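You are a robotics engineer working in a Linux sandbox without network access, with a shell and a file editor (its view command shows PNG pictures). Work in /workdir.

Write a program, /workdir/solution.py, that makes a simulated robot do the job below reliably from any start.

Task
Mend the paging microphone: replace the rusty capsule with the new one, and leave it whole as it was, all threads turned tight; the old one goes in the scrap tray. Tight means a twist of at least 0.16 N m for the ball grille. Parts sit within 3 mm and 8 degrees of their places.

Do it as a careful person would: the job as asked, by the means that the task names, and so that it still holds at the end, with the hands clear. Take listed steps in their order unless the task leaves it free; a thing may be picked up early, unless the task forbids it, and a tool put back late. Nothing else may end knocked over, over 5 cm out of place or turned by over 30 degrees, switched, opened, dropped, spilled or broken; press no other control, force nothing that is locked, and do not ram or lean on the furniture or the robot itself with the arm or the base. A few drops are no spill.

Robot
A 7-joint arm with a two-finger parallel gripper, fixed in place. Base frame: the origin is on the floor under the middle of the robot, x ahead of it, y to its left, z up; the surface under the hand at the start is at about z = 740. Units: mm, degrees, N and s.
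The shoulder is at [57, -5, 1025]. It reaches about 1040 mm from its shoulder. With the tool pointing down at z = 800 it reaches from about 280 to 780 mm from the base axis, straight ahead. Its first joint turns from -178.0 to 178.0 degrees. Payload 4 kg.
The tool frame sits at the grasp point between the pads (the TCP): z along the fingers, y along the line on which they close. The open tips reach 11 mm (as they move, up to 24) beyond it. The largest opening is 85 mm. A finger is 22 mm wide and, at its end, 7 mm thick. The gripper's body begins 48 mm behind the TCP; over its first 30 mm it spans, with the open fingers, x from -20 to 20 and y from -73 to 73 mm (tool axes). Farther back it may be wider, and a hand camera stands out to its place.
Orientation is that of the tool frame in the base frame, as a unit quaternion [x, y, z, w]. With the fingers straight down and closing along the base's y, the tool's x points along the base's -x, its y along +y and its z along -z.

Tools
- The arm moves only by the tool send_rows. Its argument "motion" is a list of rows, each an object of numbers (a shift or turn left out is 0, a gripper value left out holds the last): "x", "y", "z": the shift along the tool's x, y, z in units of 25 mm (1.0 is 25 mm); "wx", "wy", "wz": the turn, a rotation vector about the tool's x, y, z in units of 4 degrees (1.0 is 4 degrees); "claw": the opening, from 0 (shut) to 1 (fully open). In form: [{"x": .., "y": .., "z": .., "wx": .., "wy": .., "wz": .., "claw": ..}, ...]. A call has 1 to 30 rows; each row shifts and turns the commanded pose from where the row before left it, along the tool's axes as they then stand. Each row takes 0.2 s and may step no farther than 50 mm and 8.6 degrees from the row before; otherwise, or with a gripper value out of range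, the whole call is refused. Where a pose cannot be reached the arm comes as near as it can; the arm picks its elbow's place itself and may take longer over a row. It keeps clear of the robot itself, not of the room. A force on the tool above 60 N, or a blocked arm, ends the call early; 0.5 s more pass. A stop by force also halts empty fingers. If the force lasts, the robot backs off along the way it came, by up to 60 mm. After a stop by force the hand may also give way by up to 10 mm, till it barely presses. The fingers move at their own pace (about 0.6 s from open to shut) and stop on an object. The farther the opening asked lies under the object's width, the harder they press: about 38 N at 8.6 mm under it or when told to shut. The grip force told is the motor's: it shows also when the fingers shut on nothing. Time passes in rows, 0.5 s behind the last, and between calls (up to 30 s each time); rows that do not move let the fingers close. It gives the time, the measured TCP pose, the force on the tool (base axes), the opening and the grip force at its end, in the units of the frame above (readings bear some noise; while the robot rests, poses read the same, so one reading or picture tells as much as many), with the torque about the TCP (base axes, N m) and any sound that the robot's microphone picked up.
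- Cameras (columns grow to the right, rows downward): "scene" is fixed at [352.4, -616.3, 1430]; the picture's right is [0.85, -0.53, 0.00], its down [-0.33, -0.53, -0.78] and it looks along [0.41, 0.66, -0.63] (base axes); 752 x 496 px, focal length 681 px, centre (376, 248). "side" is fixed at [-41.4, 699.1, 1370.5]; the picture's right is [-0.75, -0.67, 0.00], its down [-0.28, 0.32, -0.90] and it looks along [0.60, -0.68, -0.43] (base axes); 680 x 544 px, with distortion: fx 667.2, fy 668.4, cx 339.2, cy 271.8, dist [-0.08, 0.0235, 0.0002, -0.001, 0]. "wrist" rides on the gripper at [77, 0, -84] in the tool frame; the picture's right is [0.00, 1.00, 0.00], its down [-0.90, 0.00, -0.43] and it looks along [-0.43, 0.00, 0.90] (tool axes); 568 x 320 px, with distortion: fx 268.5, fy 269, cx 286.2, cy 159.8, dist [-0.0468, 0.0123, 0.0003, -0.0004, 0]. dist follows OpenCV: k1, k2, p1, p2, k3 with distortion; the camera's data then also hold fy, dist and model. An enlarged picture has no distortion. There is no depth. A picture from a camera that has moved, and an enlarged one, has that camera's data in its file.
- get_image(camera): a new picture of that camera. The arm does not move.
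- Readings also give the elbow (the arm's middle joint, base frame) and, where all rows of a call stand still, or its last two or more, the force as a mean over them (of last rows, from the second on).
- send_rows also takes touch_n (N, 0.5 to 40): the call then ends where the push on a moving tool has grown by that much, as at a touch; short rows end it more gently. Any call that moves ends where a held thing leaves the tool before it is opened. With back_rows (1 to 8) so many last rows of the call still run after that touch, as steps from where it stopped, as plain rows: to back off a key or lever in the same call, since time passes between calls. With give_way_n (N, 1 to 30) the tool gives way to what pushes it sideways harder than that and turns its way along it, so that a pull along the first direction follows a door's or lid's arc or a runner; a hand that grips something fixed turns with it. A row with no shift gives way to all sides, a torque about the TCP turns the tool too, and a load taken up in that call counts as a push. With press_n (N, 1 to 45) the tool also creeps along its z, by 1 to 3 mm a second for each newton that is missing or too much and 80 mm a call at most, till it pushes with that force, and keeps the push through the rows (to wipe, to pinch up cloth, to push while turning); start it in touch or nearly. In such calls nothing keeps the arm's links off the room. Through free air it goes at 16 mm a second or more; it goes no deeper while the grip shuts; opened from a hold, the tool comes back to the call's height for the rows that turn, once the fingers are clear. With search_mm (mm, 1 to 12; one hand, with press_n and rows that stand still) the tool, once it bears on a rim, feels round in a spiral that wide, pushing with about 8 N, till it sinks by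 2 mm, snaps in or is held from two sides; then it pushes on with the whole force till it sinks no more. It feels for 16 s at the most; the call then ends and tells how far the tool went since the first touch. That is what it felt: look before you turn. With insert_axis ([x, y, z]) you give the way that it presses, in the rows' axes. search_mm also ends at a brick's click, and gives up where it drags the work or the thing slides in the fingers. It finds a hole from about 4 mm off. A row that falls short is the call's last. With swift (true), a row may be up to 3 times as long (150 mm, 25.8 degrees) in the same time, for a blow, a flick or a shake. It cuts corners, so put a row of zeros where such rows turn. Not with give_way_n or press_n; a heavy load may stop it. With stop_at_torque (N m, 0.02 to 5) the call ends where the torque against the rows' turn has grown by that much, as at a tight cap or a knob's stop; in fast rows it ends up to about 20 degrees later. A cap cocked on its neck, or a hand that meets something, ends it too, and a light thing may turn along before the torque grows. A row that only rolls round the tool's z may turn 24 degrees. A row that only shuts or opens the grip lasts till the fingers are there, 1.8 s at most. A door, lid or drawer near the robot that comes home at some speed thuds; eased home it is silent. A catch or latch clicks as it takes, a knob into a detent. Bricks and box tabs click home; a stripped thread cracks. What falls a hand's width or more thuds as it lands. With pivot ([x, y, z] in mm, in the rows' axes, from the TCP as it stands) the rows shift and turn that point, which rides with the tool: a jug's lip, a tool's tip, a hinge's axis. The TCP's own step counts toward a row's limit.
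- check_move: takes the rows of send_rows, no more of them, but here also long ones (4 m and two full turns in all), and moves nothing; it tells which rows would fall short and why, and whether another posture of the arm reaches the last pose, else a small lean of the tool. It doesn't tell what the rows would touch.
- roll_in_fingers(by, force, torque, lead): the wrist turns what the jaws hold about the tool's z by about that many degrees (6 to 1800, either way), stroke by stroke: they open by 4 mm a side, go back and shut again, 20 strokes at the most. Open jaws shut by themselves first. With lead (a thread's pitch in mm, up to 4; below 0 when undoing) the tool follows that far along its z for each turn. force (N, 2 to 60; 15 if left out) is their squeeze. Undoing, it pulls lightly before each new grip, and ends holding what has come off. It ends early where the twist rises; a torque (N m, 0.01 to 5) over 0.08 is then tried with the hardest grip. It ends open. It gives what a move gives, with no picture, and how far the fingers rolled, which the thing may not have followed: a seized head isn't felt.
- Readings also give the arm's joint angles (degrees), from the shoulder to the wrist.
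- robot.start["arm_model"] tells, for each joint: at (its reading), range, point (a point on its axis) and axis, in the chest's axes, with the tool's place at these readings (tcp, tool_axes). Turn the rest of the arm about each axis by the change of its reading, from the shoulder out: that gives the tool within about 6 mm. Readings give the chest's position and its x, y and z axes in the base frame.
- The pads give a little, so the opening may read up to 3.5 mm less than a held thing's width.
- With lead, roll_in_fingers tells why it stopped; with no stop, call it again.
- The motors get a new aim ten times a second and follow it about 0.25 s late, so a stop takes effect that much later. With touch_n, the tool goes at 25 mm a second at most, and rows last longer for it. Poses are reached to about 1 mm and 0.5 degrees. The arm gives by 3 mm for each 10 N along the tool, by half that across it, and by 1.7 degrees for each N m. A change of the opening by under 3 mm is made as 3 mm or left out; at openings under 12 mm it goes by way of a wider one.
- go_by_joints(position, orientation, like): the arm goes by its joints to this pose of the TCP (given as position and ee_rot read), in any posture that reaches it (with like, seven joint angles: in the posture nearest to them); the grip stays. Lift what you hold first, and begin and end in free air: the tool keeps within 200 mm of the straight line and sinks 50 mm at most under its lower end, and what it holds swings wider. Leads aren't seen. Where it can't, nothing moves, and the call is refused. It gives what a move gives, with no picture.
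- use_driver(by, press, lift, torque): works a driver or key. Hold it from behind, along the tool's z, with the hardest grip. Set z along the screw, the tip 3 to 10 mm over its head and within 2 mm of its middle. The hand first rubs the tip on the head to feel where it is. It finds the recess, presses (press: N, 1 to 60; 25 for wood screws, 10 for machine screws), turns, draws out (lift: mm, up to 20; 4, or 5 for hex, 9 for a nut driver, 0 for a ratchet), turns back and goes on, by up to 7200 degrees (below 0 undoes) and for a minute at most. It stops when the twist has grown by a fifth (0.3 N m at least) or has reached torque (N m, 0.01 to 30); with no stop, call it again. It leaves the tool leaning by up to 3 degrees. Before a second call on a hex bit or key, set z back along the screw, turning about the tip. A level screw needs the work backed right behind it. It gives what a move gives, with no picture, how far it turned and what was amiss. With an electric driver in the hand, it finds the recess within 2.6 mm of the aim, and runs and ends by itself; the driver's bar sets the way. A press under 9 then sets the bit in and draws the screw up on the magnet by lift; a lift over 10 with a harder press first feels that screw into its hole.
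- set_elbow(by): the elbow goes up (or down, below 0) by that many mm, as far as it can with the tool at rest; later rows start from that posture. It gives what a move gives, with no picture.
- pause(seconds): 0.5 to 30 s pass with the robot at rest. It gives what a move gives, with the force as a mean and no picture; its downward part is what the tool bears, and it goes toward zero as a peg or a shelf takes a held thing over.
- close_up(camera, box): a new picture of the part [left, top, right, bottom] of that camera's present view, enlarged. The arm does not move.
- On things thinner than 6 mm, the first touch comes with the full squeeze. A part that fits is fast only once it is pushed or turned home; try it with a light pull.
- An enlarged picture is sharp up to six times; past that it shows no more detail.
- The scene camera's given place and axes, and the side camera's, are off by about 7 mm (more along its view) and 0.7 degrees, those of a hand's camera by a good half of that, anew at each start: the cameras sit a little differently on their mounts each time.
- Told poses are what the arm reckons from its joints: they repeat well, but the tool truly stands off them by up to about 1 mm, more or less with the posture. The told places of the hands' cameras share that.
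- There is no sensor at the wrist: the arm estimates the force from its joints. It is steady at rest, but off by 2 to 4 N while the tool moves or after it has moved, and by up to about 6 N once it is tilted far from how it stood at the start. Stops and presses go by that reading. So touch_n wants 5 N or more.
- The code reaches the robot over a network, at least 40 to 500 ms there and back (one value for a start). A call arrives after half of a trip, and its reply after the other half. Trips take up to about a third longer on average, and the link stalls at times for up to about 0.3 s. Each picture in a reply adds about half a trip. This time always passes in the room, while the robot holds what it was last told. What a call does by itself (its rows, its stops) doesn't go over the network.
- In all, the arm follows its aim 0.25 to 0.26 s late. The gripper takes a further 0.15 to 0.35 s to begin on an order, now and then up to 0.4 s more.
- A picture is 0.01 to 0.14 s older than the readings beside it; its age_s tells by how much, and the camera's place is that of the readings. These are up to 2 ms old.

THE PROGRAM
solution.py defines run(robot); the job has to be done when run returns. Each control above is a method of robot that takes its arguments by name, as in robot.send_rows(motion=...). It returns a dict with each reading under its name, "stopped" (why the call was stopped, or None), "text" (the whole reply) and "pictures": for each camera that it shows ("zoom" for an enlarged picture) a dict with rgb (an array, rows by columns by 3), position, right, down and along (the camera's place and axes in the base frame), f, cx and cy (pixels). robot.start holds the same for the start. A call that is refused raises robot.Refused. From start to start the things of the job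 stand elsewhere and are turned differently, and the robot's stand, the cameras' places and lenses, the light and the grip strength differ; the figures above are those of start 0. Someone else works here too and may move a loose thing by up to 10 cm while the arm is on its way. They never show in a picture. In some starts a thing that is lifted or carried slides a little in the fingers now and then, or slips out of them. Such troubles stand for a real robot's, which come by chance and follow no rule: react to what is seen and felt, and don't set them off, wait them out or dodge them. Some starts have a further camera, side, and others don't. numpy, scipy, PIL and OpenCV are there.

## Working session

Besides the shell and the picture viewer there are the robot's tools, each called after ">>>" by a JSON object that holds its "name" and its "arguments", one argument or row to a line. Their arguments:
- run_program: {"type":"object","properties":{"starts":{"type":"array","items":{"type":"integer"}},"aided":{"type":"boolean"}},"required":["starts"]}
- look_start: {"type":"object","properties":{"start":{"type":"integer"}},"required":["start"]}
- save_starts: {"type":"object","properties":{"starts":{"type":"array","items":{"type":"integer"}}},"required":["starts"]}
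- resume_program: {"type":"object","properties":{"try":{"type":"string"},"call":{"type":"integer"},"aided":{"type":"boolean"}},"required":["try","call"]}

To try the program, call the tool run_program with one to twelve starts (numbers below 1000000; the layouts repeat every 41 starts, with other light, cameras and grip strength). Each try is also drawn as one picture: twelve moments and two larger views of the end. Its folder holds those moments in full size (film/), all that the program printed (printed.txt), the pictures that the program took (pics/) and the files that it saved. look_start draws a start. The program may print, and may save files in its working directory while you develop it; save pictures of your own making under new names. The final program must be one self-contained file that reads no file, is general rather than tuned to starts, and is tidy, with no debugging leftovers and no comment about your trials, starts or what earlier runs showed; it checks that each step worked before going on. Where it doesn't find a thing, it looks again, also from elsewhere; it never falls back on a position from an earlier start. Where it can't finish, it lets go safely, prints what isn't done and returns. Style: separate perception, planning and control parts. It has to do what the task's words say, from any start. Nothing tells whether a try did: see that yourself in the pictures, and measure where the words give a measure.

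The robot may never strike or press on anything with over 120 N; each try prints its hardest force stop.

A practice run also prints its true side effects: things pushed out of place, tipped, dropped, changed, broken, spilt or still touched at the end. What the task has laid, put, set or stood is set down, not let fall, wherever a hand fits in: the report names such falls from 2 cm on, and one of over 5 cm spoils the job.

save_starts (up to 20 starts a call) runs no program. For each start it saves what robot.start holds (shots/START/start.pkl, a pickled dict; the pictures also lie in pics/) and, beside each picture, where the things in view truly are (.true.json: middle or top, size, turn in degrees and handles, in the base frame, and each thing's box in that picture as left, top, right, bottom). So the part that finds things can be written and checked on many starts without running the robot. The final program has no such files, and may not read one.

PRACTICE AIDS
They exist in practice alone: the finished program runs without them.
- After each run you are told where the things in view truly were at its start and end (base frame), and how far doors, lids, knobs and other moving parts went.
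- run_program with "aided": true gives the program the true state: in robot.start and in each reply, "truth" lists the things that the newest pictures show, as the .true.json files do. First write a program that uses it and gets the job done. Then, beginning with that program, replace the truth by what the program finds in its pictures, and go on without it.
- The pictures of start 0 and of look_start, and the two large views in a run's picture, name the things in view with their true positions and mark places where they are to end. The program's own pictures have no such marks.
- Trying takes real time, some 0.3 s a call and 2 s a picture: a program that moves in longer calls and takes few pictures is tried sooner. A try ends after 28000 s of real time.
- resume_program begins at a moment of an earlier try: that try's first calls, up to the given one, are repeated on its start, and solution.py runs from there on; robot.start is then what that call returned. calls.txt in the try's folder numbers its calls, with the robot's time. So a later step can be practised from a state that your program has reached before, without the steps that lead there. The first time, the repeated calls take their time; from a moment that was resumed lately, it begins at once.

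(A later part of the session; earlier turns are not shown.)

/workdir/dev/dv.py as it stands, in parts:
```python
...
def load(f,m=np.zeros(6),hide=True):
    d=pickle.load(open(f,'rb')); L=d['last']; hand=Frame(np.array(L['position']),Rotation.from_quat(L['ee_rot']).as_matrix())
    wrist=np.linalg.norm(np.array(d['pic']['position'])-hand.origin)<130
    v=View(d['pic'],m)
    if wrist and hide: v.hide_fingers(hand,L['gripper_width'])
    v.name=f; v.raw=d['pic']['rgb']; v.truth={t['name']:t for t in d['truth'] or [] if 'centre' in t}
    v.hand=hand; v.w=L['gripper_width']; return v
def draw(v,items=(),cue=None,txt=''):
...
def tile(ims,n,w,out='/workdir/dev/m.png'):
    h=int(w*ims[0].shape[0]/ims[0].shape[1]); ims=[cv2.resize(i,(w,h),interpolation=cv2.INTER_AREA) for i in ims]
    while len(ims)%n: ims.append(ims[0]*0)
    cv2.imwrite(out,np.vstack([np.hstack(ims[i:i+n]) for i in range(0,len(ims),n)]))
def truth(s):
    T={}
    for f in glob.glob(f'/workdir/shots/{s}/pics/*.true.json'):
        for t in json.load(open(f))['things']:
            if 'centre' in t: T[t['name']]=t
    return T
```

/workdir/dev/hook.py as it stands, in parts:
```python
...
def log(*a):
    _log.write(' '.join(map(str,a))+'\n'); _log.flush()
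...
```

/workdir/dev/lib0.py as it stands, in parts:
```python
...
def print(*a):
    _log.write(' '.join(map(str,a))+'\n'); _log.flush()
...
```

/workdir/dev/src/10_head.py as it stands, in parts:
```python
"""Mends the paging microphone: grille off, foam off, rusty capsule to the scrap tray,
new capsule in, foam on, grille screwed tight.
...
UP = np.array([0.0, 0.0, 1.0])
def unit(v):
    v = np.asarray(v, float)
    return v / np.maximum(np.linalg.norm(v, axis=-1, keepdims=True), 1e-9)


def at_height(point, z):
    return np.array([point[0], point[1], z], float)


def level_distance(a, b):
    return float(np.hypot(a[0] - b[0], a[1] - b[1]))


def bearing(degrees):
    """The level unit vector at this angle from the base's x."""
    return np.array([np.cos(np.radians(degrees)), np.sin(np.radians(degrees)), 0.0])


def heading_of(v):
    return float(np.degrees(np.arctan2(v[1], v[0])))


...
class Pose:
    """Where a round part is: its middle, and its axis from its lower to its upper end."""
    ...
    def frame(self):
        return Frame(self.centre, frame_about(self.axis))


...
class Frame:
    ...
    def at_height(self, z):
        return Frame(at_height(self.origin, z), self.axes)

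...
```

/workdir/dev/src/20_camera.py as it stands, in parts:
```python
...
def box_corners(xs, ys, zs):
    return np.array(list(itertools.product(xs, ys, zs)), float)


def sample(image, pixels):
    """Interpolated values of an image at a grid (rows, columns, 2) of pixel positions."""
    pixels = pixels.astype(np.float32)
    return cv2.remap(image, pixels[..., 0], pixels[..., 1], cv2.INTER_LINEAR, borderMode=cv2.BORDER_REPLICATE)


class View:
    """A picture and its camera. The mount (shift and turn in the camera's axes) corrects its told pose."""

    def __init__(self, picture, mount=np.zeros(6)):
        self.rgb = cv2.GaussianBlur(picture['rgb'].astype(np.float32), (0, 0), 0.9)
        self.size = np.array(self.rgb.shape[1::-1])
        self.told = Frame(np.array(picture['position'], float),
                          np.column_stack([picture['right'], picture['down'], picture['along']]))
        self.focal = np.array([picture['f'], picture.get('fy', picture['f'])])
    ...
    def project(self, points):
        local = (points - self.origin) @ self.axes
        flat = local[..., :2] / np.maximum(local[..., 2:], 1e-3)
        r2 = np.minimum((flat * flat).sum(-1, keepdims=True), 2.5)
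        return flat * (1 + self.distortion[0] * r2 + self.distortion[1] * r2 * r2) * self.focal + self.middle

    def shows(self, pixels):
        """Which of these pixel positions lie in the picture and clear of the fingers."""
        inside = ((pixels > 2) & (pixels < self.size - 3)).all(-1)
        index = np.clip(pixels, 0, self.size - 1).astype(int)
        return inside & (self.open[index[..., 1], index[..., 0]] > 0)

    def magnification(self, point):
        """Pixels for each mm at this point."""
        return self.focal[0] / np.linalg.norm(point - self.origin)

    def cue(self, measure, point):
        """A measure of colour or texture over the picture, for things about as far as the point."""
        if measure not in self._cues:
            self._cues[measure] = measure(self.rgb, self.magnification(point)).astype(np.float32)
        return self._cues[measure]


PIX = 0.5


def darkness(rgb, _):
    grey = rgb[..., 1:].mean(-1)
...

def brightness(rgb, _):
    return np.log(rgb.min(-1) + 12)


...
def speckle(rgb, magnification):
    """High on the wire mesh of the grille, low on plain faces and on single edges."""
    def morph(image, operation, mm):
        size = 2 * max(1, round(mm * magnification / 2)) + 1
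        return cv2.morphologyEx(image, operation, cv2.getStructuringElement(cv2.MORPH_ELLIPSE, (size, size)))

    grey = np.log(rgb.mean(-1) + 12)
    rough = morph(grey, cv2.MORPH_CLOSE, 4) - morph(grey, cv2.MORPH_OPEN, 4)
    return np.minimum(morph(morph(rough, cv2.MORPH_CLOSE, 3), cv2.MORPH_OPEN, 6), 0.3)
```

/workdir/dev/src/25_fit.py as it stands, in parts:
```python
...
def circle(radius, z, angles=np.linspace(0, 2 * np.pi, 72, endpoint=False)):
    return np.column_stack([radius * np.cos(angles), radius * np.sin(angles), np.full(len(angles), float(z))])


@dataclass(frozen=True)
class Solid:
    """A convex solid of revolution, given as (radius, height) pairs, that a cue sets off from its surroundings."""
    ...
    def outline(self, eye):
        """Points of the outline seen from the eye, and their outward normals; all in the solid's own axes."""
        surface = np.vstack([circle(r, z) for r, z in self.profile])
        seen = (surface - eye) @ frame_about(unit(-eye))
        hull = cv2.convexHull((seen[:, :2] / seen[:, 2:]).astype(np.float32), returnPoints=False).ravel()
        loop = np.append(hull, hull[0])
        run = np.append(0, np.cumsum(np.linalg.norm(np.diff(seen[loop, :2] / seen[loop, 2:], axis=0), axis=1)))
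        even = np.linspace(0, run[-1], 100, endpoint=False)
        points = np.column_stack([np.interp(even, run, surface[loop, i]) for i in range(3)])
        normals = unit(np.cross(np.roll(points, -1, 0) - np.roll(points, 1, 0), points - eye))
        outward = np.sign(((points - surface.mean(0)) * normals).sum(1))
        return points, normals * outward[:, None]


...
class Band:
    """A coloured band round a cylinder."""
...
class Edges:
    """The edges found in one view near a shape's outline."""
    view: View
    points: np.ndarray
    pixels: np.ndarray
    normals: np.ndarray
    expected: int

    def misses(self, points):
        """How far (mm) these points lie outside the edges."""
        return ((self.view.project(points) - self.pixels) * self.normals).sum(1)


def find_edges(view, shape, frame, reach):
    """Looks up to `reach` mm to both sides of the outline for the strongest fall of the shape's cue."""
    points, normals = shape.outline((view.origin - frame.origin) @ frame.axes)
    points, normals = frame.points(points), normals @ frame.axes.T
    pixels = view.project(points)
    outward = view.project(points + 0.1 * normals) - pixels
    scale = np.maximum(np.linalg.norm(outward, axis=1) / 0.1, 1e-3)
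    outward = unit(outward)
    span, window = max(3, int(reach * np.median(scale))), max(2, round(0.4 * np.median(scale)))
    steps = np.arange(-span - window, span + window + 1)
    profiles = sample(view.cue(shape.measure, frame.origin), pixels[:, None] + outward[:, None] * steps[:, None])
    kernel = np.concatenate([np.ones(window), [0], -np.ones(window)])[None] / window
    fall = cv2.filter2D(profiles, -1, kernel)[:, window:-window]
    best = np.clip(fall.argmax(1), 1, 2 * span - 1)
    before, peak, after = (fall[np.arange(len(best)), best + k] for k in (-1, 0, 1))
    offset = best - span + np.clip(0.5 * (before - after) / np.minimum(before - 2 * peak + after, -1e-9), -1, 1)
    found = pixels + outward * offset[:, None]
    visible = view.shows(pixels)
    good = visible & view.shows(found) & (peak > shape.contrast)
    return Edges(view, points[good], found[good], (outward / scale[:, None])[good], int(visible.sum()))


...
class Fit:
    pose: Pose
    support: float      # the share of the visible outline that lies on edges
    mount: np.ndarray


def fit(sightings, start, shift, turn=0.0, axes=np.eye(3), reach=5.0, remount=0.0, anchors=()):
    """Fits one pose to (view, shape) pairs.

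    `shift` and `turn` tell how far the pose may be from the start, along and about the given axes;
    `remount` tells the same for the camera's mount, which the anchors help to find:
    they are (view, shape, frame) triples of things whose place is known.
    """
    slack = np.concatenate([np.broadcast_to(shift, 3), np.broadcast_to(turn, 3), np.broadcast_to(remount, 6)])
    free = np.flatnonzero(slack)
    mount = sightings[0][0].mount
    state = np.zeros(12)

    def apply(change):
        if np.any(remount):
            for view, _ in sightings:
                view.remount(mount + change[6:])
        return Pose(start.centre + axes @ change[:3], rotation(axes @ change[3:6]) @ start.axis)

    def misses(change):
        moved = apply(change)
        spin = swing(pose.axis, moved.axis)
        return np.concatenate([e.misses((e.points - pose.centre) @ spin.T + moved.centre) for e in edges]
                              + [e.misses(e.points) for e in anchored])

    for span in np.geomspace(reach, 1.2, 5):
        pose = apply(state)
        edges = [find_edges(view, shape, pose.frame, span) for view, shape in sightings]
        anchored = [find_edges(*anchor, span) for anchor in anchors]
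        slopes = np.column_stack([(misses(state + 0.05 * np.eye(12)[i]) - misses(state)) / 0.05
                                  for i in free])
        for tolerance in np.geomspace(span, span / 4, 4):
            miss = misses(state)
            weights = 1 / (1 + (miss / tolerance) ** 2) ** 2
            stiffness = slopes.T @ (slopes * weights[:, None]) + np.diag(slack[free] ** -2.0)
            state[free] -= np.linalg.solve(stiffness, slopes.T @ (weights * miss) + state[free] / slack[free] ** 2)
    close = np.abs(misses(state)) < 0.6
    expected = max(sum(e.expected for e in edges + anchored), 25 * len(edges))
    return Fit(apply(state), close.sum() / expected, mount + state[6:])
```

View /workdir/dev/m.png

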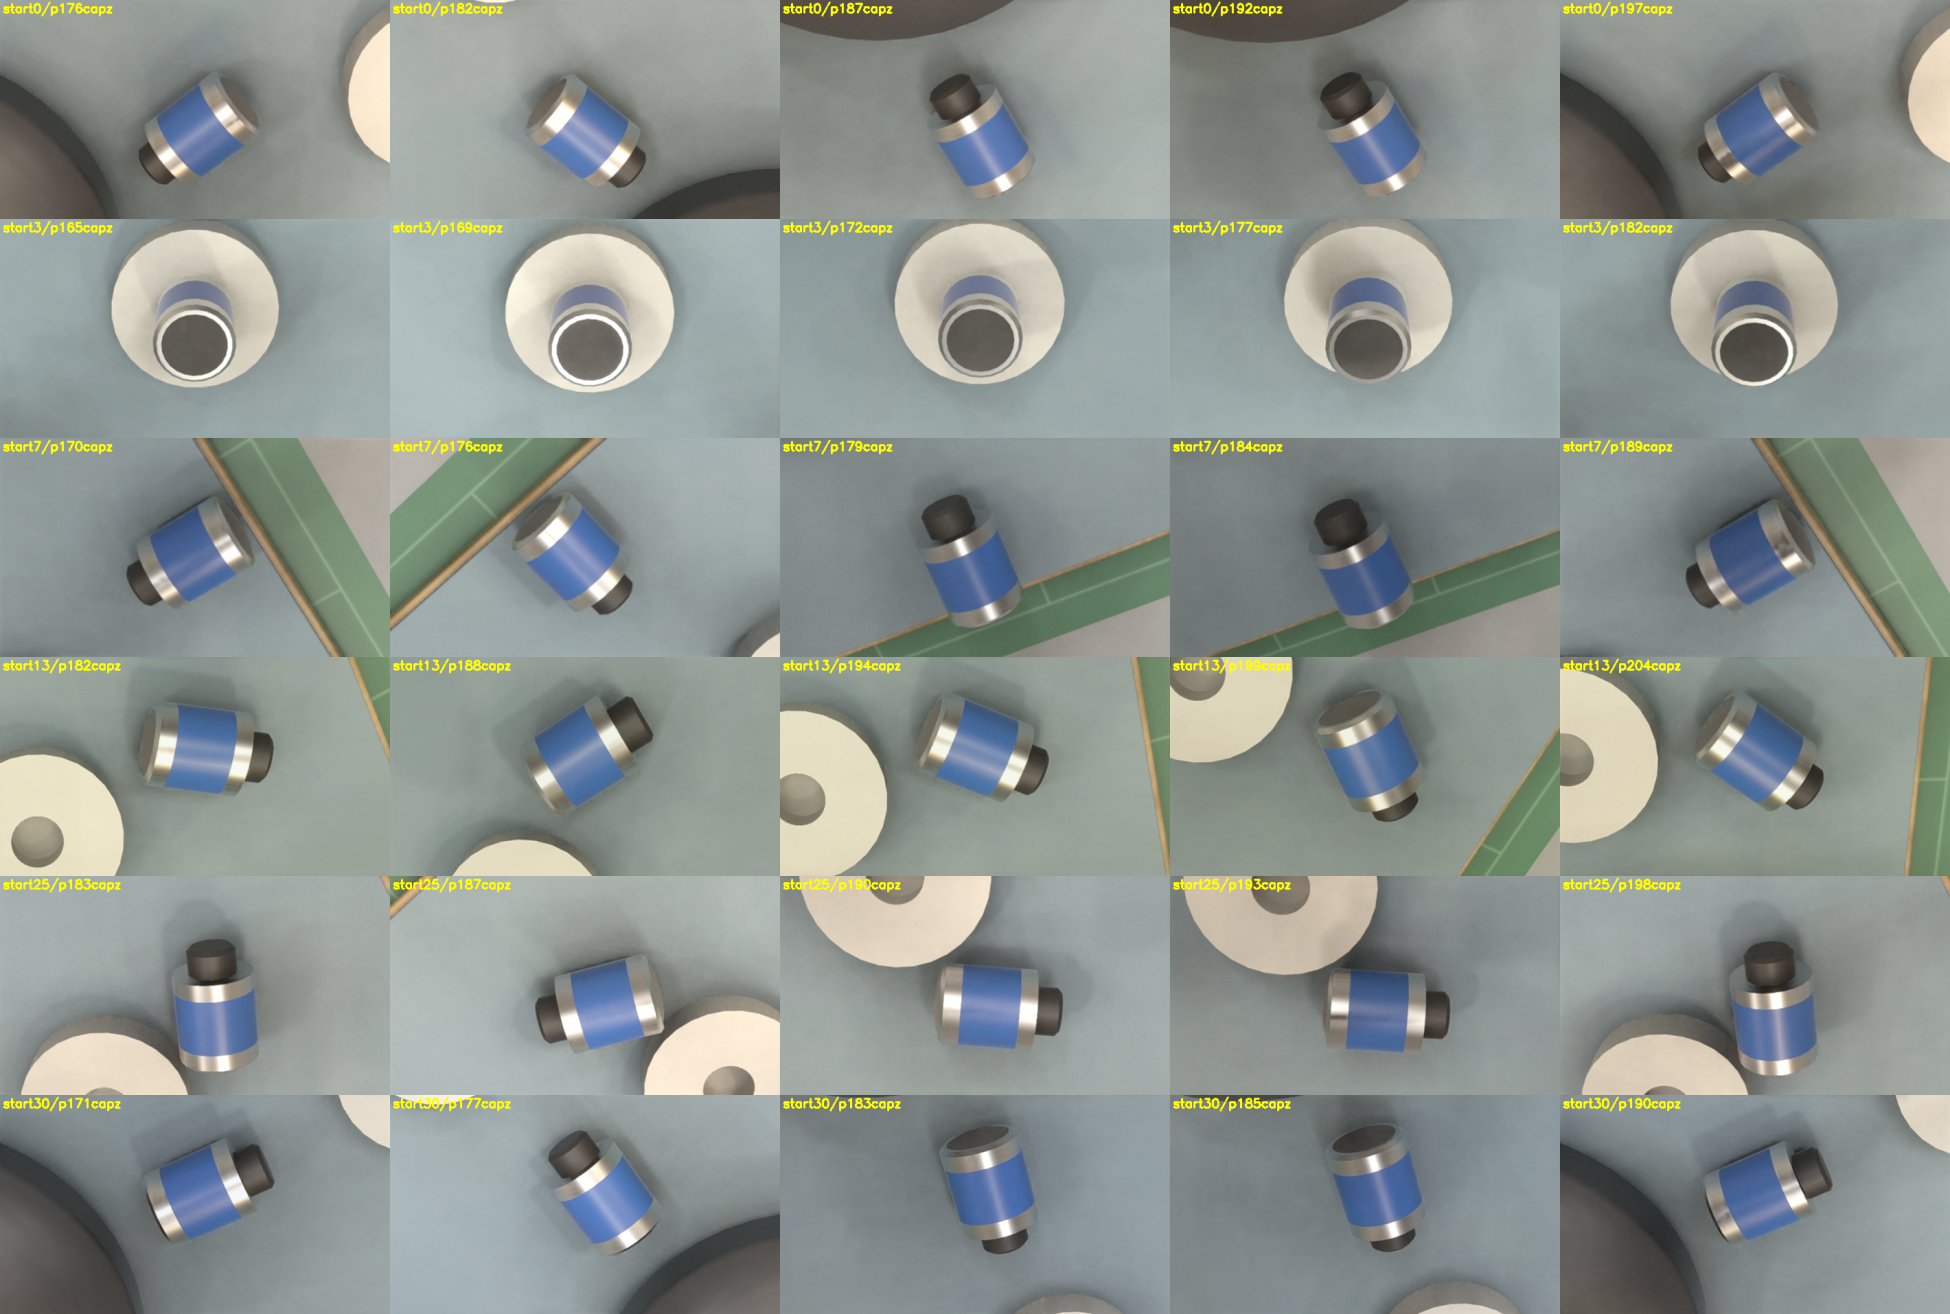

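```bash
cd /workdir && python3 - <<'EOF'
import re
p='dev/src/25_fit.py'; s=open(p).read()
a=s.index('@dataclass(frozen=True)\nclass Pads'); b=s.index('@dataclass(frozen=True)\nclass Edges'); s=s[:a]+s[b:]
s=s.replace(", anchors=()):","):").replace("""    `remount` tells the same for the camera's mount, which the anchors help to find:
    they are (view, shape, frame) triples of things whose place is known.
""","""    `remount` tells the same for the camera's mount.
""").replace("""for e in edges]
                              + [e.misses(e.points) for e in anchored])""","for e in edges])").replace("        anchored = [find_edges(*anchor, span) for anchor in anchors]\n","").replace("edges + anchored","edges")
open(p,'w').write(s)
p='dev/src/20_camera.py'; s=open(p).read()
s=s.replace("PIX = 0.5\n\n\n","").replace(" - PIX"," - 0.5")
s=s.replace('''    def shows(self''','''    def ray(self, pixel):
        flat = warped = (np.asarray(pixel) - self.middle) / self.focal
        for _ in range(5):
            r2 = flat @ flat
            flat = warped / (1 + self.distortion[0] * r2 + self.distortion[1] * r2 * r2)
        return unit(self.axes @ np.append(flat, 1))

    def shows(self''')
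open(p,'w').write(s)
EOF
cat > dev/t6.py <<'EOF'
exec(open('/workdir/dev/dv.py').read())
import time
M=pickle.load(open('dev/mounts.pkl','rb'))
def L(s,tag): return [load(f,M[s][:6]) for f in sorted(glob.glob(f'runs/012_start{s}/p[0-9][0-9][0-9]{tag}.pkl'))]
B=Band(10.1,-6.6,6.6,blueness,0.025); ims=[]
for s in M:
    vs=L(s,'capz'); c=np.array(vs[0].truth['new capsule']['centre']); t=time.time()
    H=[Pose(c+[2,-2,0],a) for a in [UP]+[bearing(h) for h in range(0,180,30)]]
    F=[fit([(v,B) for v in vs[:2]],h,6,25,reach=6) for h in H]; f=max(F,key=lambda f:f.support)
    f=fit([(v,B) for v in vs],f.pose,6,25,reach=2)
    print(s,[round(f.support,2) for f in F],round(f.support,2),f.pose.centre-c,round((f.pose.centre-c)@f.pose.axis,1),f.pose.axis,round(time.time()-t,1))
    out=[]
    for v in vs:
        e=find_edges(v,B,f.pose.frame,1.2); m=e.misses(e.points); z=(e.points-f.pose.centre)@f.pose.axis; end=abs(z)>6.5
        out.append([np.median(m[end]),np.median(m[~end])])
    print('    ',np.array(out).T.round(2).tolist())
    ims+=[draw(v,[(B,f.pose)]) for v in vs[:2]]
def greenless(rgb,_):
    r,g,b=np.moveaxis(rgb,-1,0); return -(g-(r+b)/2)/(g+(r+b)/2+16)
def ball(r,z0=0): return tuple((r*np.cos(a),z0+r*np.sin(a)) for a in np.radians(np.arange(-50,90,8)))
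for s in M:
    vs=L(s,'gparkz'); c=np.array(vs[0].truth['ball grille']['centre'])
    G=Solid(ball(25)+((26,-1.5),(26,1.5)),greenless,0.03); f=fit([(v,G) for v in vs],Pose(c),4); print(s,f.pose.centre-c,f.support,end=' ')
    for r in (24.6,25):
      G2=Solid(ball(r),speckle,0.06); print([np.round(v.hand.axes.T@(fit([(v,G2)],f.pose,(4,4,0)).pose.centre-f.pose.centre),1)[:2].tolist() for v in vs],round(fit([(v,G2) for v in vs],f.pose,4).support,2),end=' ')
    print()
    if s in(0,3): ims+=[draw(vs[0],[(G,f.pose)]),draw(vs[0],[(G2,f.pose)],vs[0].cue(speckle,c))]
tile(ims,4,490)
EOF
python3 dev/t6.py
```

```text
0 [np.float64(0.36), np.float64(0.32), np.float64(0.43), np.float64(0.36), np.float64(0.98), np.float64(0.98), np.float64(0.98)] 0.98 [ 0.13 -1.83 -0.23] -1.7 [-0.37  0.93 -0.  ] 0.2
     [[-0.33, -0.29, -0.3, -0.27, -0.31], [0.24, 0.19, 0.15, 0.22, 0.16]]
3 [np.float64(0.86), np.float64(0.46), np.float64(0.31), np.float64(0.31), np.float64(0.32), np.float64(0.63), np.float64(0.63)] 0.87 [-0.19  0.59  2.19] 2.2 [ 0. -0.  1.] 0.1
     [[-0.04, -0.04, -0.01, -0.04, -0.02], [0.07, 0.05, 0.07, 0.1, 0.12]]
7 [np.float64(0.33), np.float64(0.39), np.float64(0.35), np.float64(0.97), np.float64(0.97), np.float64(0.97), np.float64(0.24)] 0.9 [-0.46 -2.64  0.06] -2.6 [-0.    1.    0.02] 0.2
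     [[-0.29, -0.29, -0.33, -0.24, -0.19], [0.32, 0.23, 0.25, 0.16, 0.12]]
13 [np.float64(0.28), np.float64(0.31), np.float64(0.86), np.float64(0.89), np.float64(0.87), np.float64(0.29), np.float64(0.4)] 0.96 [1.75 2.24 0.15] 2.8 [ 0.58  0.81 -0.06] 0.2
     [[-0.22, -0.48, -0.29, -0.12, -0.24], [0.27, 0.23, 0.25, 0.27, 0.24]]
25 [np.float64(0.37), np.float64(0.94), np.float64(0.27), np.float64(0.39), np.float64(0.22), np.float64(0.95), np.float64(0.94)] 0.93 [-1.76  1.07 -0.27] 2.0 [-0.9   0.44  0.04] 0.1
     [[-0.21, -0.34, -0.35, -0.34, -0.15], [0.2, 0.26, 0.21, 0.25, 0.14]]
30 [np.float64(0.31), np.float64(0.32), np.float64(0.28), np.float64(0.97), np.float64(0.97), np.float64(0.94), np.float64(0.23)] 1.0 [-0.11  2.46  0.02] 2.4 [ 0.07  1.   -0.01] 0.2
     [[-0.31, -0.36, -0.31, -0.26, -0.32], [0.31, 0.24, 0.21, 0.26, 0.29]]
0 [-0.44 -0.11  0.66] 0.9733333333333334 [[0.2, -0.6], [0.0, -0.2], [0.9, 0.4]] 0.49 [[0.4, -0.1], [0.5, -0.4], [0.7, -0.2]] 0.6 
3 [-0.58  0.08  1.32] 0.9833333333333333 [[0.8, 0.4], [0.2, 0.1], [0.8, -0.2]] 0.55 [[0.9, -0.1], [0.4, 0.2], [0.4, -0.1]] 0.71 
7 [-0.59 -0.04  0.97] 0.99 [[0.4, 0.3], [0.1, -0.2], [1.1, 0.2]] 0.53 [[0.7, 0.4], [0.5, -0.1], [0.8, 0.1]] 0.62 
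13 [0.64 0.78 0.76] 1.0 [[0.3, 0.7], [0.4, -0.0], [1.2, -0.1]] 0.5 [[0.4, 0.2], [0.6, -0.0], [0.7, 0.2]] 0.67 
25 [-0.05  0.31  0.76] 0.97 [[0.6, 0.6], [-0.1, -0.1], [1.1, 0.3]] 0.54 [[0.8, 0.2], [0.3, -0.1], [0.7, -0.1]] 0.65 
30 [-0.86  0.71  0.64] 1.0 [[0.5, 0.6], [0.4, 0.3], [1.2, -0.1]] 0.51 [[0.6, 0.2], [0.5, -0.1], [0.7, -0.2]] 0.64 
```

View /workdir/dev/m.png

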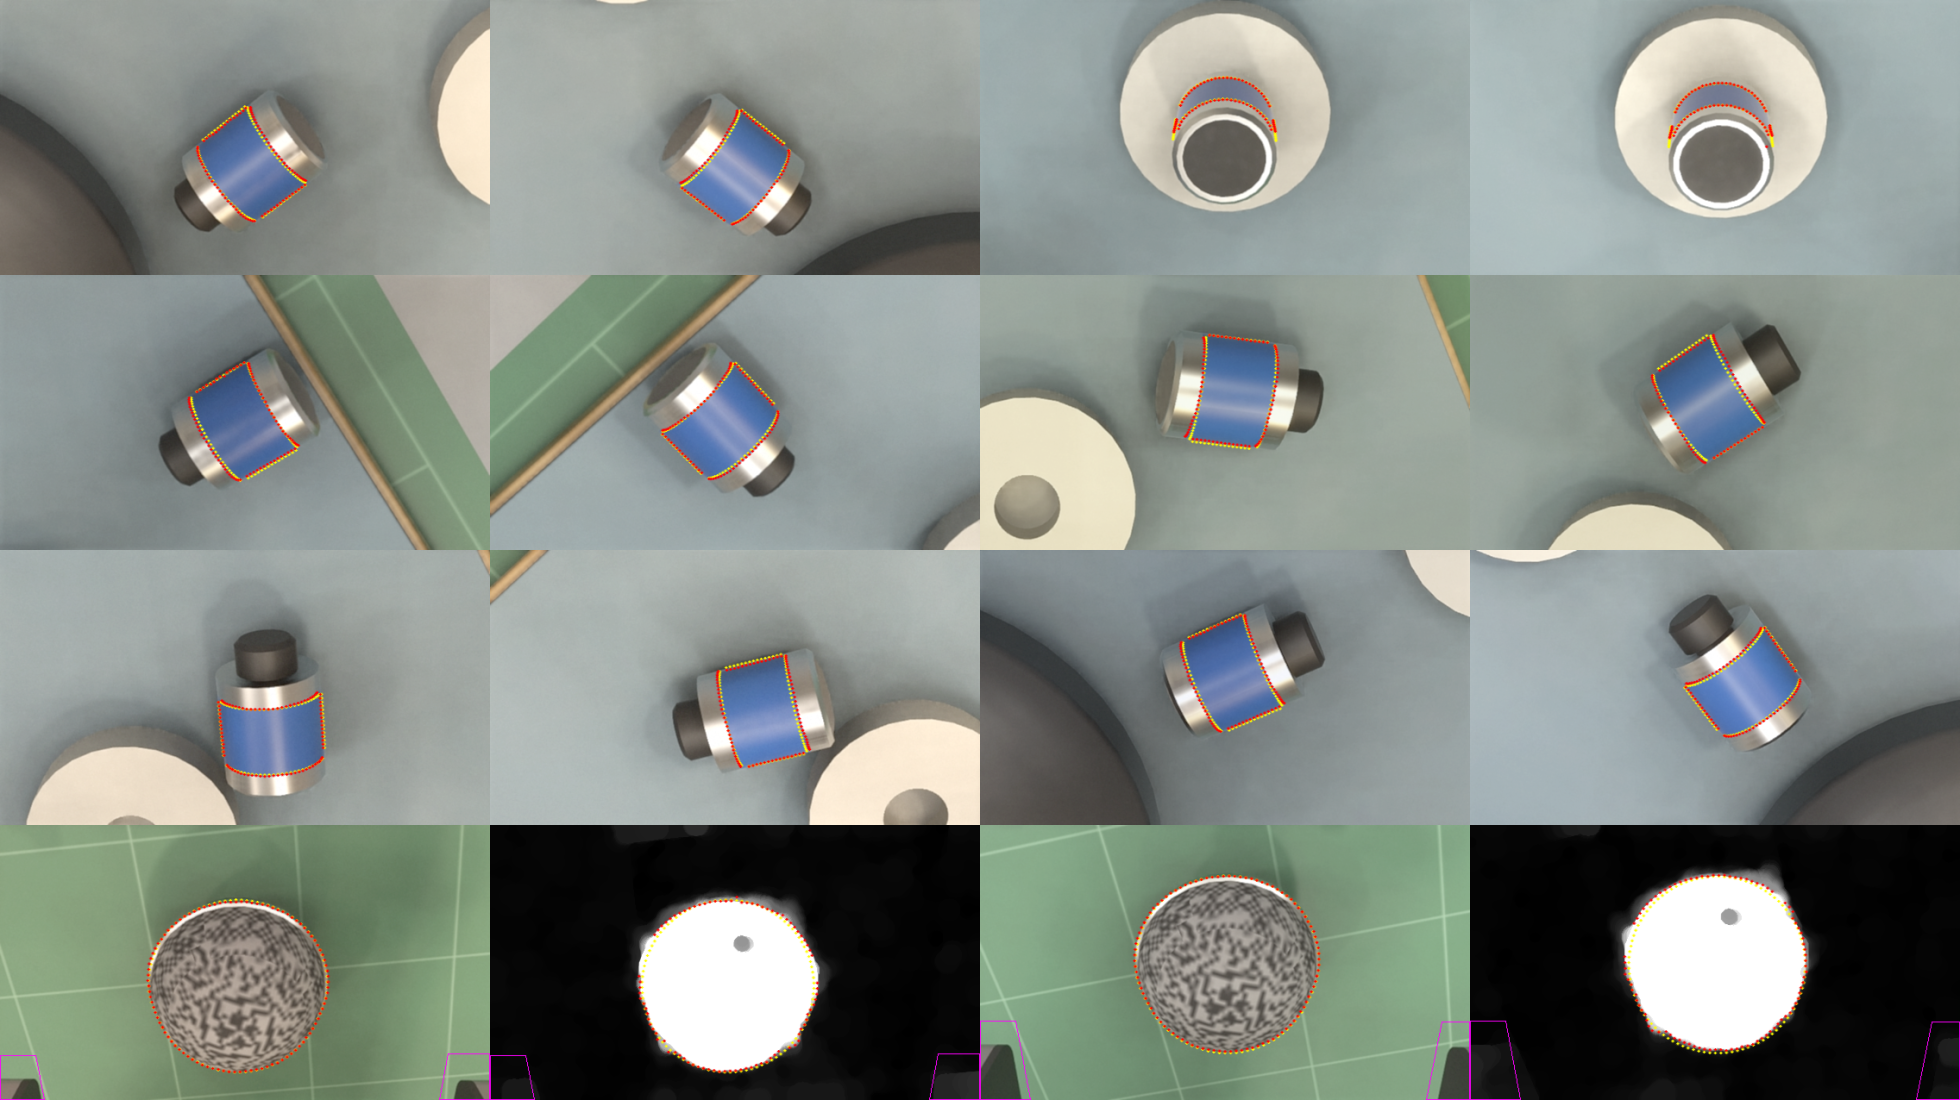

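```bash
cd /workdir && python3 - <<'EOF'
p='dev/src/25_fit.py'; s=open(p).read()
a=s.index('@dataclass(frozen=True)\nclass Solid'); b=s.index("        seen = (surface - eye)")
s=s[:a]+'''def revolved(*profile):
    """Points on a surface of revolution, given as (radius, height) pairs."""
    return np.vstack([circle(radius, z) for radius, z in profile])


@dataclass(frozen=True, eq=False)
class Solid:
    """The hull of some points, which a cue sets off from its surroundings by at least the contrast."""
    surface: np.ndarray
    measure: Callable
    contrast: float

    def outline(self, eye):
        """Points of the outline seen from the eye, and their outward normals; all in the solid's own axes."""
        surface = self.surface
'''+s[b:]
s=s.replace('''@dataclass(frozen=True)
class Fit:''','''def support(edges):
    """The share of the visible outline that lies on edges."""
    met = sum(int((np.abs(e.misses(e.points)) < 0.4 + 0.5 / e.scale).sum()) for e in edges)
    return met / max(sum(e.expected for e in edges), 25 * len(edges))


def support_at(views, shape, pose):
    return support([find_edges(view, shape, pose.frame, 1.5) for view in views])


@dataclass(frozen=True)
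class Fit:''').replace("    support: float      # the share of the visible outline that lies on edges\n","    support: float\n")
s=s.replace("    expected: int\n","    scale: float\n    expected: int\n").replace("(outward / scale[:, None])[good], int(visible.sum()))","(outward / scale[:, None])[good],\n                 float(np.median(scale)), int(visible.sum()))")
s=s.replace('''    close = np.abs(misses(state)) < 0.6
    expected = max(sum(e.expected for e in edges), 25 * len(edges))
    return Fit(apply(state), close.sum() / expected, mount + state[6:])
''','''    pose = apply(state)
    return Fit(pose, support_at(views, shape, pose), mount + state[6:])
''')
s=s.replace("def fit(sightings, start,","def fit(views, shape, start,").replace('"""Fits one pose to (view, shape) pairs.','"""Fits the pose of a shape to its edges in the views.').replace("sightings[0][0].mount","views[0].mount").replace("for view, _ in sightings:","for view in views:").replace("for view, shape in sightings]","for view in views]")
open(p,'w').write(s)

p='dev/src/20_camera.py'; s=open(p).read()
s=s.replace('''    def ray(self, pixel):
        flat''','''    def point_at(self, pixel, z):
        """Where the ray through a pixel meets this height; far away if it does not."""
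        flat''').replace('''        return unit(self.axes @ np.append(flat, 1))
''','''        ray = self.axes @ np.append(flat, 1)
        return at_height(self.origin + ray * (z - self.origin[2]) / min(ray[2], -1e-3), z)
''')
s=s.replace('''def brightness(rgb, _):
    return np.log(rgb.min(-1) + 12)
''','''def dullness(rgb, _):
    return -np.log(rgb.max(-1) + 12)


def whiteness(rgb, _):
    return np.log(rgb.min(-1) + 12)
''')
s=s.replace('''    def morph(image, operation, mm):
        size = 2 * max(1, round(mm * magnification / 2)) + 1
        return cv2.morphologyEx(image, operation, cv2.getStructuringElement(cv2.MORPH_ELLIPSE, (size, size)))

    grey = np.log(rgb.mean(-1) + 12)
    rough = morph(grey, cv2.MORPH_CLOSE, 4) - morph(grey, cv2.MORPH_OPEN, 4)
    return np.minimum(morph(morph(rough, cv2.MORPH_CLOSE, 3), cv2.MORPH_OPEN, 6), 0.3)
''','''    grey = np.log(rgb.mean(-1) + 12)
    grain = max(4 * magnification, 5)
    rough = morph(grey, cv2.MORPH_CLOSE, grain) - morph(grey, cv2.MORPH_OPEN, grain)
    return np.minimum(morph(morph(rough, cv2.MORPH_CLOSE, 0.75 * grain), cv2.MORPH_OPEN, 1.5 * grain), 0.3)
''')
s=s.replace('''class View:''','''def morph(image, operation, pixels, form=cv2.MORPH_ELLIPSE):
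    size = 2 * max(1, round(pixels / 2)) + 1
    return cv2.morphologyEx(image, operation, cv2.getStructuringElement(form, (size, size)))


class View:''')
open(p,'w').write(s)
EOF
cat > dev/src/30_things.py <<'EOF'
# ======================================================================================
# Perception: the things of the job
# ======================================================================================

TABLE_TOP = 740.0
BOARD_TOP = TABLE_TOP + 9
TRAY_FLOOR = BOARD_TOP + 4
NECK_TOP = BOARD_TOP + 97


@dataclass(frozen=True, eq=False)
class Part:
    """A round part of the microphone. Heights along its axis are counted from its middle."""
    name: str
    shape: object               # what is fitted to the pictures
    lower_end: object           # what tells its lower end from its upper one
    stands_out: float           # by how much its cue exceeds that of its surroundings
    radius: float
    half_length: float
    holdable: tuple             # the stretch of its axis that the pads may hold
    grip_height: float          # the TCP's height when it is held from above
    squeeze: float              # the opening to ask for when it is held
    seat: float                 # the height of its middle on the microphone, in the base frame

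    def seated(self, microphone):
        return Pose(at_height(microphone, self.seat))

    def rest_height(self, axis):
        """The height of its middle over a level surface when it stands or lies with this axis."""
        return self.half_length if abs(axis[2]) > 0.9 else self.radius


BALL = [(24.8 * np.cos(a), 24.8 * np.sin(a)) for a in np.radians(np.arange(-48, 90, 8))]
GRILLE = Part('ball grille', Solid(revolved(*BALL, (25.7, -1.5), (25.7, 1.5)), speckle, 0.06), None, 0.1,
              radius=26, half_length=25, holdable=(-2, 2), grip_height=4, squeeze=0, seat=BOARD_TOP + 115)
FOAM = Part('foam liner', Solid(revolved((13.5, -14.5), (13.5, 11.3), (11.4, 14.5)), yellowness, 0.06),
            Solid(revolved((10.3, -14.5), (10.3, -14.4)), dullness, 0.08), 0.15,
            radius=13.5, half_length=14.5, holdable=(-13, 11), grip_height=14.5, squeeze=24.5, seat=BOARD_TOP + 111.5)
NEW_CAPSULE = Part('new capsule', Band(9.9, -4.6, 9.2, blueness, 0.025),
                   Solid(revolved((4.8, -15.5), (5.5, -14.7), (5.5, -10)), dullness, 0.2), 0.07,
                   radius=10, half_length=15.5, holdable=(-9, 14), grip_height=20, squeeze=0, seat=BOARD_TOP + 106.5)
RUSTY_CAPSULE = replace(NEW_CAPSULE, name='rusty capsule', lower_end=None, stands_out=0.25,
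                        shape=Solid(revolved((5.5, -15.5), (10, -9.5), (10, 14.5), (9, 15.5)), dullness, 0.12))
BASE = Solid(revolved((59.95, 6.4), (59.95, 14.7)), darkness, 0.06)


@dataclass(frozen=True, eq=False)
class Prism:
    """An upright block on the table; its footprint is a rounded rectangle, or only the wall round one."""
    centre: np.ndarray
    top: float
    rounding: float
    half_length: float = 0.0
    half_width: float = 0.0
    heading: float = 0.0
    wall: float = 0.0

    def margin(self, points):
        """The level distance from the footprint, negative inside it."""
        offset = points[..., :2] - self.centre[:2]
        along = np.abs(offset @ bearing(self.heading)[:2]) - self.half_length
        across = np.abs(offset @ bearing(self.heading + 90)[:2]) - self.half_width
        outside = np.hypot(np.maximum(along, 0), np.maximum(across, 0))
        return outside + np.minimum(np.maximum(along, across), 0) - self.rounding

    def distance(self, points):
        margin, over = self.margin(points), points[..., 2] - self.top
        if self.wall:
            margin = np.abs(margin + self.wall / 2) - self.wall / 2
        return np.hypot(np.maximum(margin, 0), np.maximum(over, 0)) + np.minimum(np.maximum(margin, over), 0)


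@dataclass(frozen=True)
class Fixture:
    """A thing on the bench that is only looked at: its form, and the cue that shows it."""
    name: str
    form: Prism
    depth: float
    measure: Callable
    contrast: float


BOARD = Fixture('board', Prism(np.zeros(3), BOARD_TOP, 1, 239, 119), 0.5, blueness, 0.02)
TRAY = Fixture('scrap tray', Prism(np.zeros(3), BOARD_TOP + 22, 8, 47, 34.5, wall=4), 20, redness, 0.08)
HOLDER = Fixture('capsule holder', Prism(np.zeros(3), BOARD_TOP + 11, 22), 0.5, whiteness, 0.1)
FOOT = Fixture('microphone', Prism(np.zeros(3), BOARD_TOP + 14, 60), 8, darkness, 0.06)


def match(views, fixture, middle, extent):
    """The place and heading, up to `extent` from the middle, where a fixture's footprint stands out most."""
    form = fixture.form
    size = np.hypot(form.half_length, form.half_width) + form.rounding
    cell = float(np.clip(size / 20, 2, 6))

    def grid(half):
        ticks = np.arange(-int(half / cell), int(half / cell) + 1) * cell
        return np.stack([*np.meshgrid(ticks, ticks, indexing='ij'), np.zeros((len(ticks),) * 2)], -1)

    points = grid(extent + size) + at_height(middle, form.top)
    layer = np.zeros(points.shape[:2], np.float32)
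    for view in views:
        pixels = view.project(points)
        cue, seen = sample(view.cue(fixture.measure, middle), pixels), view.shows(pixels)
        if seen.any():
            layer += seen * np.clip(cue - np.median(cue[seen]), -4 * fixture.contrast, 4 * fixture.contrast)
    allowed = np.abs(points - middle)[..., :2].max(-1) <= extent
    best = (-np.inf, form)
    for heading in range(0, 180, 4) if form.half_length else [0]:
        margin = replace(form, heading=heading).margin(grid(size + 5 * cell))
        inside, outside = (margin < 0) & (margin > -5 * cell), (margin >= 0) & (margin < 5 * cell)
        kernel = (inside / inside.sum() - outside / outside.sum()).astype(np.float32)
        score = np.where(allowed, cv2.filter2D(layer, -1, kernel, borderType=cv2.BORDER_CONSTANT), -np.inf)
        peak = np.unravel_index(score.argmax(), score.shape)
        if score[peak] > best[0]:
            best = (score[peak], replace(form, centre=points[peak], heading=heading))
    return best[1]


def measure_fixture(views, fixture, middle, extent, least=0.5):
    """A fixture's footprint fitted to the views, or None if its outline isn't there."""
    rough = match(views, fixture, middle, extent)
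    corners = box_corners((-rough.half_width, rough.half_width), (0, fixture.depth),
                          (-rough.half_length, rough.half_length))
    surface = (corners[:, None] + circle(rough.rounding, 0)[::3, [0, 2, 1]]).reshape(-1, 3)
    found = fit(views, Solid(surface, fixture.measure, fixture.contrast), Pose(rough.centre, bearing(rough.heading)),
                shift=(8, 8, 0), turn=(0, 0, 4 if rough.half_length else 0), reach=10)
    if found.support < least:
        return None
    return replace(rough, centre=found.pose.centre, heading=heading_of(found.pose.axis))


def blobs(view, part, near):
    """Pixels at the middle of patches that may be this part, the likeliest first."""
    scale = view.magnification(near)
    cue = view.cue(part.shape.measure, near)
    relief = morph(cue, cv2.MORPH_TOPHAT, 2.8 * part.half_length * scale, cv2.MORPH_RECT)
    mask = morph(((relief > part.stands_out) * view.open).astype(np.uint8), cv2.MORPH_OPEN, 0.25 * part.radius * scale)
    count, labels, stats, middles = cv2.connectedComponentsWithStats(mask)
    usual = np.pi * (part.radius * scale) ** 2
    found = []
    for i in range(1, count):
        share = stats[i, cv2.CC_STAT_AREA] / usual
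        if 0.08 < share < 3.5:
            found.append((float(relief[labels == i].mean()) * min(share, 0.7), middles[i]))
    return [pixel for _, pixel in sorted(found, key=lambda item: -item[0])]


def pose_on_bench(views, part, pixel, floor):
    """The pose of a part that stands or lies at this pixel of the first view, or None if it isn't there."""
    def start(axis):
        pose = Pose(views[0].point_at(pixel, floor + part.rest_height(axis)), axis)
        outline, _ = part.shape.outline((views[0].origin - pose.centre) @ pose.frame.axes)
        middle = pose.frame.points(outline).mean(0)
        return Pose(pose.centre + views[0].point_at(pixel, middle[2]) - middle, axis)

    def merit(found):
        end = support_at(views, part.lower_end, found.pose) if part.lower_end else 0
        return found.support + 0.5 * end + 0.1 * (found.pose.tilt < 1)

    fits = [fit(views, part.shape, start(UP), shift=6, reach=7)]
    if part is not GRILLE:
        fits.append(fit(views, part.shape, start(-UP), shift=6, reach=7))
        fits += [fit(views, part.shape, start(bearing(h)), shift=6, turn=25, reach=7) for h in range(0, 360, 30)]
    best = max(fits, key=merit)
    return best.pose if best.support > 0.5 else None


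EOF
cat > dev/src/35_bench.py <<'EOF'
@dataclass
class Bench:
    """What has been seen of the bench."""
    board: Prism
    microphone: np.ndarray
    tray: Prism = None
    holder: Prism = None
    stack: list = field(default_factory=list)       # the parts on the microphone, from below
    loose: dict = field(default_factory=dict)       # the last seen poses of the parts that are not

    @property
    def away(self):
        """The level direction across the board that leads away from the robot."""
        across = bearing(self.board.heading + 90)
        return across * np.sign(across @ self.board.centre)

    def place(self, back, left):
        """A point on the table, measured from the middle of the board."""
        return at_height(self.board.centre + back * self.away + left * np.cross(UP, self.away), TABLE_TOP)

    def floor(self, point):
        if self.in_tray(point):
            return TRAY_FLOOR
        return BOARD_TOP if self.board.margin(point) < 0 else TABLE_TOP

    def in_tray(self, point):
        return self.tray is not None and self.tray.margin(point) < -self.tray.wall

    def in_work_area(self, point):
        """Whether a point is on or round the board, and short of whatever stands behind it."""
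        offset = point - self.board.centre
        back, aside = offset @ self.away, abs(offset @ np.cross(UP, self.away))
        return -420 < back < 140 and aside < (350 if back > -40 else 520)

    def surfaces(self):
        """What things rest on."""
        found = [Prism(self.board.centre, TABLE_TOP, 5000), self.board]
        return found + ([replace(self.tray, top=TRAY_FLOOR, wall=0)] if self.tray else [])

    def obstacles(self, without=None):
        microphone = [(60, BOARD_TOP + 15), (52, BOARD_TOP + 19), (40, BOARD_TOP + 23), (19, NECK_TOP - 7), (13.5, NECK_TOP)]
        microphone += [(part.radius, part.seat + part.half_length) for part in self.stack if part is not without]
        found = [Prism(self.microphone, top, radius) for radius, top in microphone]
        found += [Prism(pose.centre, pose.centre[2] + part.rest_height(pose.axis), part.radius,
                        part.half_length * np.hypot(*pose.axis[:2]) / 2, heading=heading_of(pose.axis))
                  for part, pose in self.loose.items() if part is not without]
        behind = replace(self.board, centre=self.place(345, 0), top=1010, half_length=700, half_width=200)
        return found + [behind] + [prism for prism in (self.tray, self.holder) if prism]


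EOF
cat > dev/t7.py <<'EOF'
exec(open('/workdir/dev/dv.py').read())
import time
for s in range(40):
    d=pickle.load(open(f'shots/{s}/start.pkl','rb')); T=truth(s); g=np.array(T['ball grille']['centre']); out=[]
    for cams in (('scene',),('scene','side')):
        vs=[View(d['pictures'][c]) for c in cams]; t=time.time()
        b=match(vs,BOARD,np.array([600,0,749.]),450); m=match(vs,FOOT,b.centre,200)
        out+=[np.round(b.centre-g-[45,0,0])[:2],b.heading,np.round(m.centre-g)[:2]]
    c=np.array(T['new capsule']['centre']); bl=[]
    for v in vs:
        P=[v.point_at(p,762) for p in blobs(v,NEW_CAPSULE,b.centre)]; P=[p for p in P if Bench(b,g).in_work_area(p)]
        bl.append([round(level_distance(p,c)) for p in P])
    print(s,*out,bl,round(time.time()-t,1))
EOF
python3 dev/t7.py
```

```text
0 [ 2. 18.] 88 [ -1. 192.] [-4.  6.] 88 [ -4. 189.] [[12, 153, 125, 311, 178, 20, 233, 182], [18, 94]] 0.3
1 [-6. 22.] 88 [ 237. -161.] [ 0. 10.] 88 [ -9. 175.] [[231, 335, 134, 349, 55, 101, 121], [15, 203, 183, 113, 141, 233, 134, 26, 180, 123]] 0.3
2 [22. 10.] 88 [ 16. 193.] [16. 10.] 88 [7. 7.] [[18, 134, 229, 195, 80, 192, 351, 245, 222], [218, 387, 396]] 0.3
3 [2. 2.] 88 [-10. 182.] [14.  2.] 88 [ 14. 179.] [[421, 88, 85, 143, 258, 420, 375], [19, 120, 336, 156, 72]] 0.3
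4 [ 2. -2.] 88 [-10. 172.] [8. 4.] 88 [ -4. 169.] [[1, 162, 97, 330, 269, 332, 392, 143, 443, 25, 184, 355, 119, 241, 351, 129, 288, 375, 222], [5, 196, 181, 272, 188, 297, 228, 215, 148, 130]] 0.3
5 [8. 0.] 88 [ -1. 174.] [ 8. -6.] 88 [  2. 177.] [[108, 8, 103, 358, 229, 266, 209, 271, 269], [413, 66, 356, 230, 229, 41]] 0.3
6 [ 6. -4.] 88 [  3. 167.] [6. 2.] 88 [  3. 170.] [[340, 112, 237, 276, 351, 172, 16, 115], [11, 96, 419, 248, 82, 77, 39, 70, 372, 120, 49]] 0.3
7 [ 18. -12.] 92 [ 12. 162.] [12.  6.] 92 [0. 9.] [[131, 80, 135, 468, 434, 459, 317], [8, 108, 414, 121, 21, 422, 34]] 0.2
8 [-4.  2.] 88 [ 239. -151.] [-4. -4.] 88 [-10. 185.] [[116, 110, 13, 363, 113, 88, 159, 277], [407, 230, 90, 132, 358, 109, 87]] 0.2
9 [-10.   8.] 88 [-13. 158.] [-4.  2.] 88 [ -4. 164.] [[128, 230, 265, 337, 162, 27, 115, 152], [420, 251, 370]] 0.2
10 [-14. -18.] 88 [-17. 156.] [  -2. -126.] 92 [-5.  0.] [[342, 14, 425, 432, 346, 83, 101, 127, 466, 194, 467, 458, 160], [84, 17, 124, 91, 279, 266, 379, 354]] 0.2
11 [14. -2.] 88 [  8. 181.] [ 8. -2.] 88 [  5. 169.] [[9, 161, 173, 225, 313, 193, 170, 161, 199, 219, 329, 110, 421, 159], [97, 200, 68, 319, 96, 82, 113, 95]] 0.2
12 [10. 12.] 88 [  7. 198.] [4. 6.] 88 [1. 0.] [[11, 84, 331, 416, 38, 89, 292, 325, 274, 298, 54], [7, 448, 280, 173, 80, 405, 161, 29, 322, 139, 121, 101]] 0.2
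13 [8. 4.] 88 [ -1. 169.] [ 8. -2.] 88 [  2. 166.] [[5, 68, 92, 79, 399, 341, 46, 285, 263, 79, 317, 315, 43], [2, 453, 142, 407, 284, 79]] 0.2
14 [ 6. 14.] 88 [  9. 200.] [ 6. 14.] 88 [  3. 200.] [[10, 137, 335, 138, 265, 345, 218, 177, 139, 194], [382, 214, 117, 54, 95, 60, 77, 67]] 0.2
15 [ 4. -2.] 92 [ -2. 169.] [ 4. -8.] 88 [ -2. 169.] [[4, 82, 438, 310, 341, 105, 325, 354], [13, 488, 440, 127]] 0.2
16 [-16.  -6.] 88 [-19. 165.] [-10.   0.] 88 [-10. 165.] [[333, 25, 412, 338, 422, 101, 131, 446, 110], [14, 124, 374, 106, 248, 68, 31, 353]] 0.2
17 [8. 2.] 88 [  5. 179.] [2. 2.] 88 [ -4. 185.] [[20, 67, 94, 476, 135, 299, 124, 315, 432], [12, 89, 396, 44, 138, 374, 91, 736, 121]] 0.2
18 [12. -6.] 92 [ 255. -147.] [  12. -132.] 92 [ 255. -147.] [[330, 111, 276, 353, 68, 172, 16], [10, 133, 140, 141, 314, 153, 94, 188, 52, 135]] 0.2
19 [10.  0.] 88 [  7. 168.] [10. 12.] 88 [  7. 204.] [[15, 227, 301, 309, 128, 226, 73, 353, 72], [15, 158, 150, 311, 310, 196, 153, 112]] 0.2
20 [18. 10.] 92 [ 12. 184.] [12. 10.] 92 [  9. 175.] [[123, 59, 115, 310, 192], [20, 161, 78]] 0.2
21 [ 10. -14.] 88 [  4. 157.] [ 4. 10.] 88 [  1. 199.] [[327, 57, 97, 285, 454, 107, 408], [9, 81, 414, 30, 80, 387, 124]] 0.2
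22 [-6.  8.] 88 [ -9. 179.] [0. 2.] 88 [ -3. 182.] [[13, 286, 425, 364, 263, 91, 37, 292, 410, 259, 101, 89, 375, 90, 244, 245], [3, 113, 338, 122]] 0.2
23 [-10.  -8.] 88 [-13.  -8.] [8. 4.] 88 [-13. -14.] [[23, 60, 232, 102, 49, 93], [24, 124, 153, 353, 84, 171, 235]] 0.2
24 [  6. -30.] 88 [ -3. 141.] [  6. -24.] 88 [ -3. 141.] [[94, 376, 97, 415, 295, 260, 63], [13, 145, 117, 130, 370, 90, 51, 325]] 0.2
25 [ -8. -10.] 92 [ -8. 164.] [-2.  2.] 88 [ -8. 164.] [[16, 79, 378, 275, 314, 380, 137, 112, 244, 199], [453, 405, 122, 336]] 0.2
26 [  6. -12.] 88 [  0. 153.] [  6. -12.] 88 [  0. 177.] [[7, 327, 111, 199, 114, 295], [253, 240, 218, 250, 332, 274, 180]] 0.2
27 [ -4. -12.] 88 [ -7. 156.] [ -4. -12.] 88 [ -1. 162.] [[315, 395, 324, 445, 278, 79, 109], [15, 154, 361, 80]] 0.2
28 [ 8. -2.] 88 [ 251. -122.] [14. -2.] 88 [  5. 166.] [[7, 126, 97, 145, 419, 317, 88, 291, 24, 29, 312, 353, 286, 24], [14, 471, 318, 374, 445, 126, 363]] 0.2
29 [20. 12.] 88 [ 17. 186.] [20. -6.] 88 [ 11. 153.] [[16, 153, 95, 228, 180, 192, 192, 205, 57, 176], [100, 172, 108, 304, 80, 177, 352, 362, 363]] 0.2
30 [8. 2.] 92 [  2. 185.] [2. 2.] 92 [ -1. 185.] [[5, 163, 298, 231, 308, 177, 208], [15, 178, 163, 276, 131, 193, 123, 227, 150, 89]] 0.2
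31 [14. -2.] 88 [  8. 166.] [14. 10.] 88 [ 2. 19.] [[10, 328, 280, 69, 404, 80], [12, 93, 402, 148]] 0.2
32 [-4. 40.] 88 [-10. 181.] [-4.  4.] 88 [ -7. 181.] [[17, 177, 302, 198, 182, 170, 119, 29, 175], [383, 311, 373]] 0.2
33 [   2. -128.] 92 [ 245. -101.] [ 8. -2.] 88 [ -1. 163.] [[13, 74, 334, 109, 454, 367, 142, 91], [112]] 0.2
34 [24. 14.] 88 [ 21. 191.] [18.  8.] 88 [12. -1.] [[21, 72, 403, 345, 298, 414, 43, 273, 158], [22, 114, 72, 287, 446, 329, 75, 75, 409, 456, 123]] 0.2
35 [14.  8.] 88 [ 11. 194.] [ 8. 14.] 88 [-1. 14.] [[6, 62, 378, 461, 96, 361, 335], [29, 332, 66]] 0.2
36 [6. 6.] 88 [ -3. 177.] [6. 6.] 88 [  0. 174.] [[9, 97, 466, 391, 586, 133, 549, 465], [393, 464, 400, 514, 25]] 0.3
37 [4. 0.] 92 [ -2. 183.] [16.  0.] 92 [  4. 186.] [[6, 156, 307, 204, 244, 314, 121, 174, 24, 234], [311, 230]] 0.3
38 [10. 16.] 92 [ -2. 193.] [ 4. 10.] 88 [  4. 196.] [[79, 337, 425, 97, 333, 275, 66, 313], [6, 95, 407, 41]] 0.3
39 [6. 0.] 88 [ -6. 165.] [0. 0.] 88 [ -6. 165.] [[8, 90, 73, 422, 343, 395, 381, 347, 367], [15, 486, 99, 318, 442]] 0.3
```

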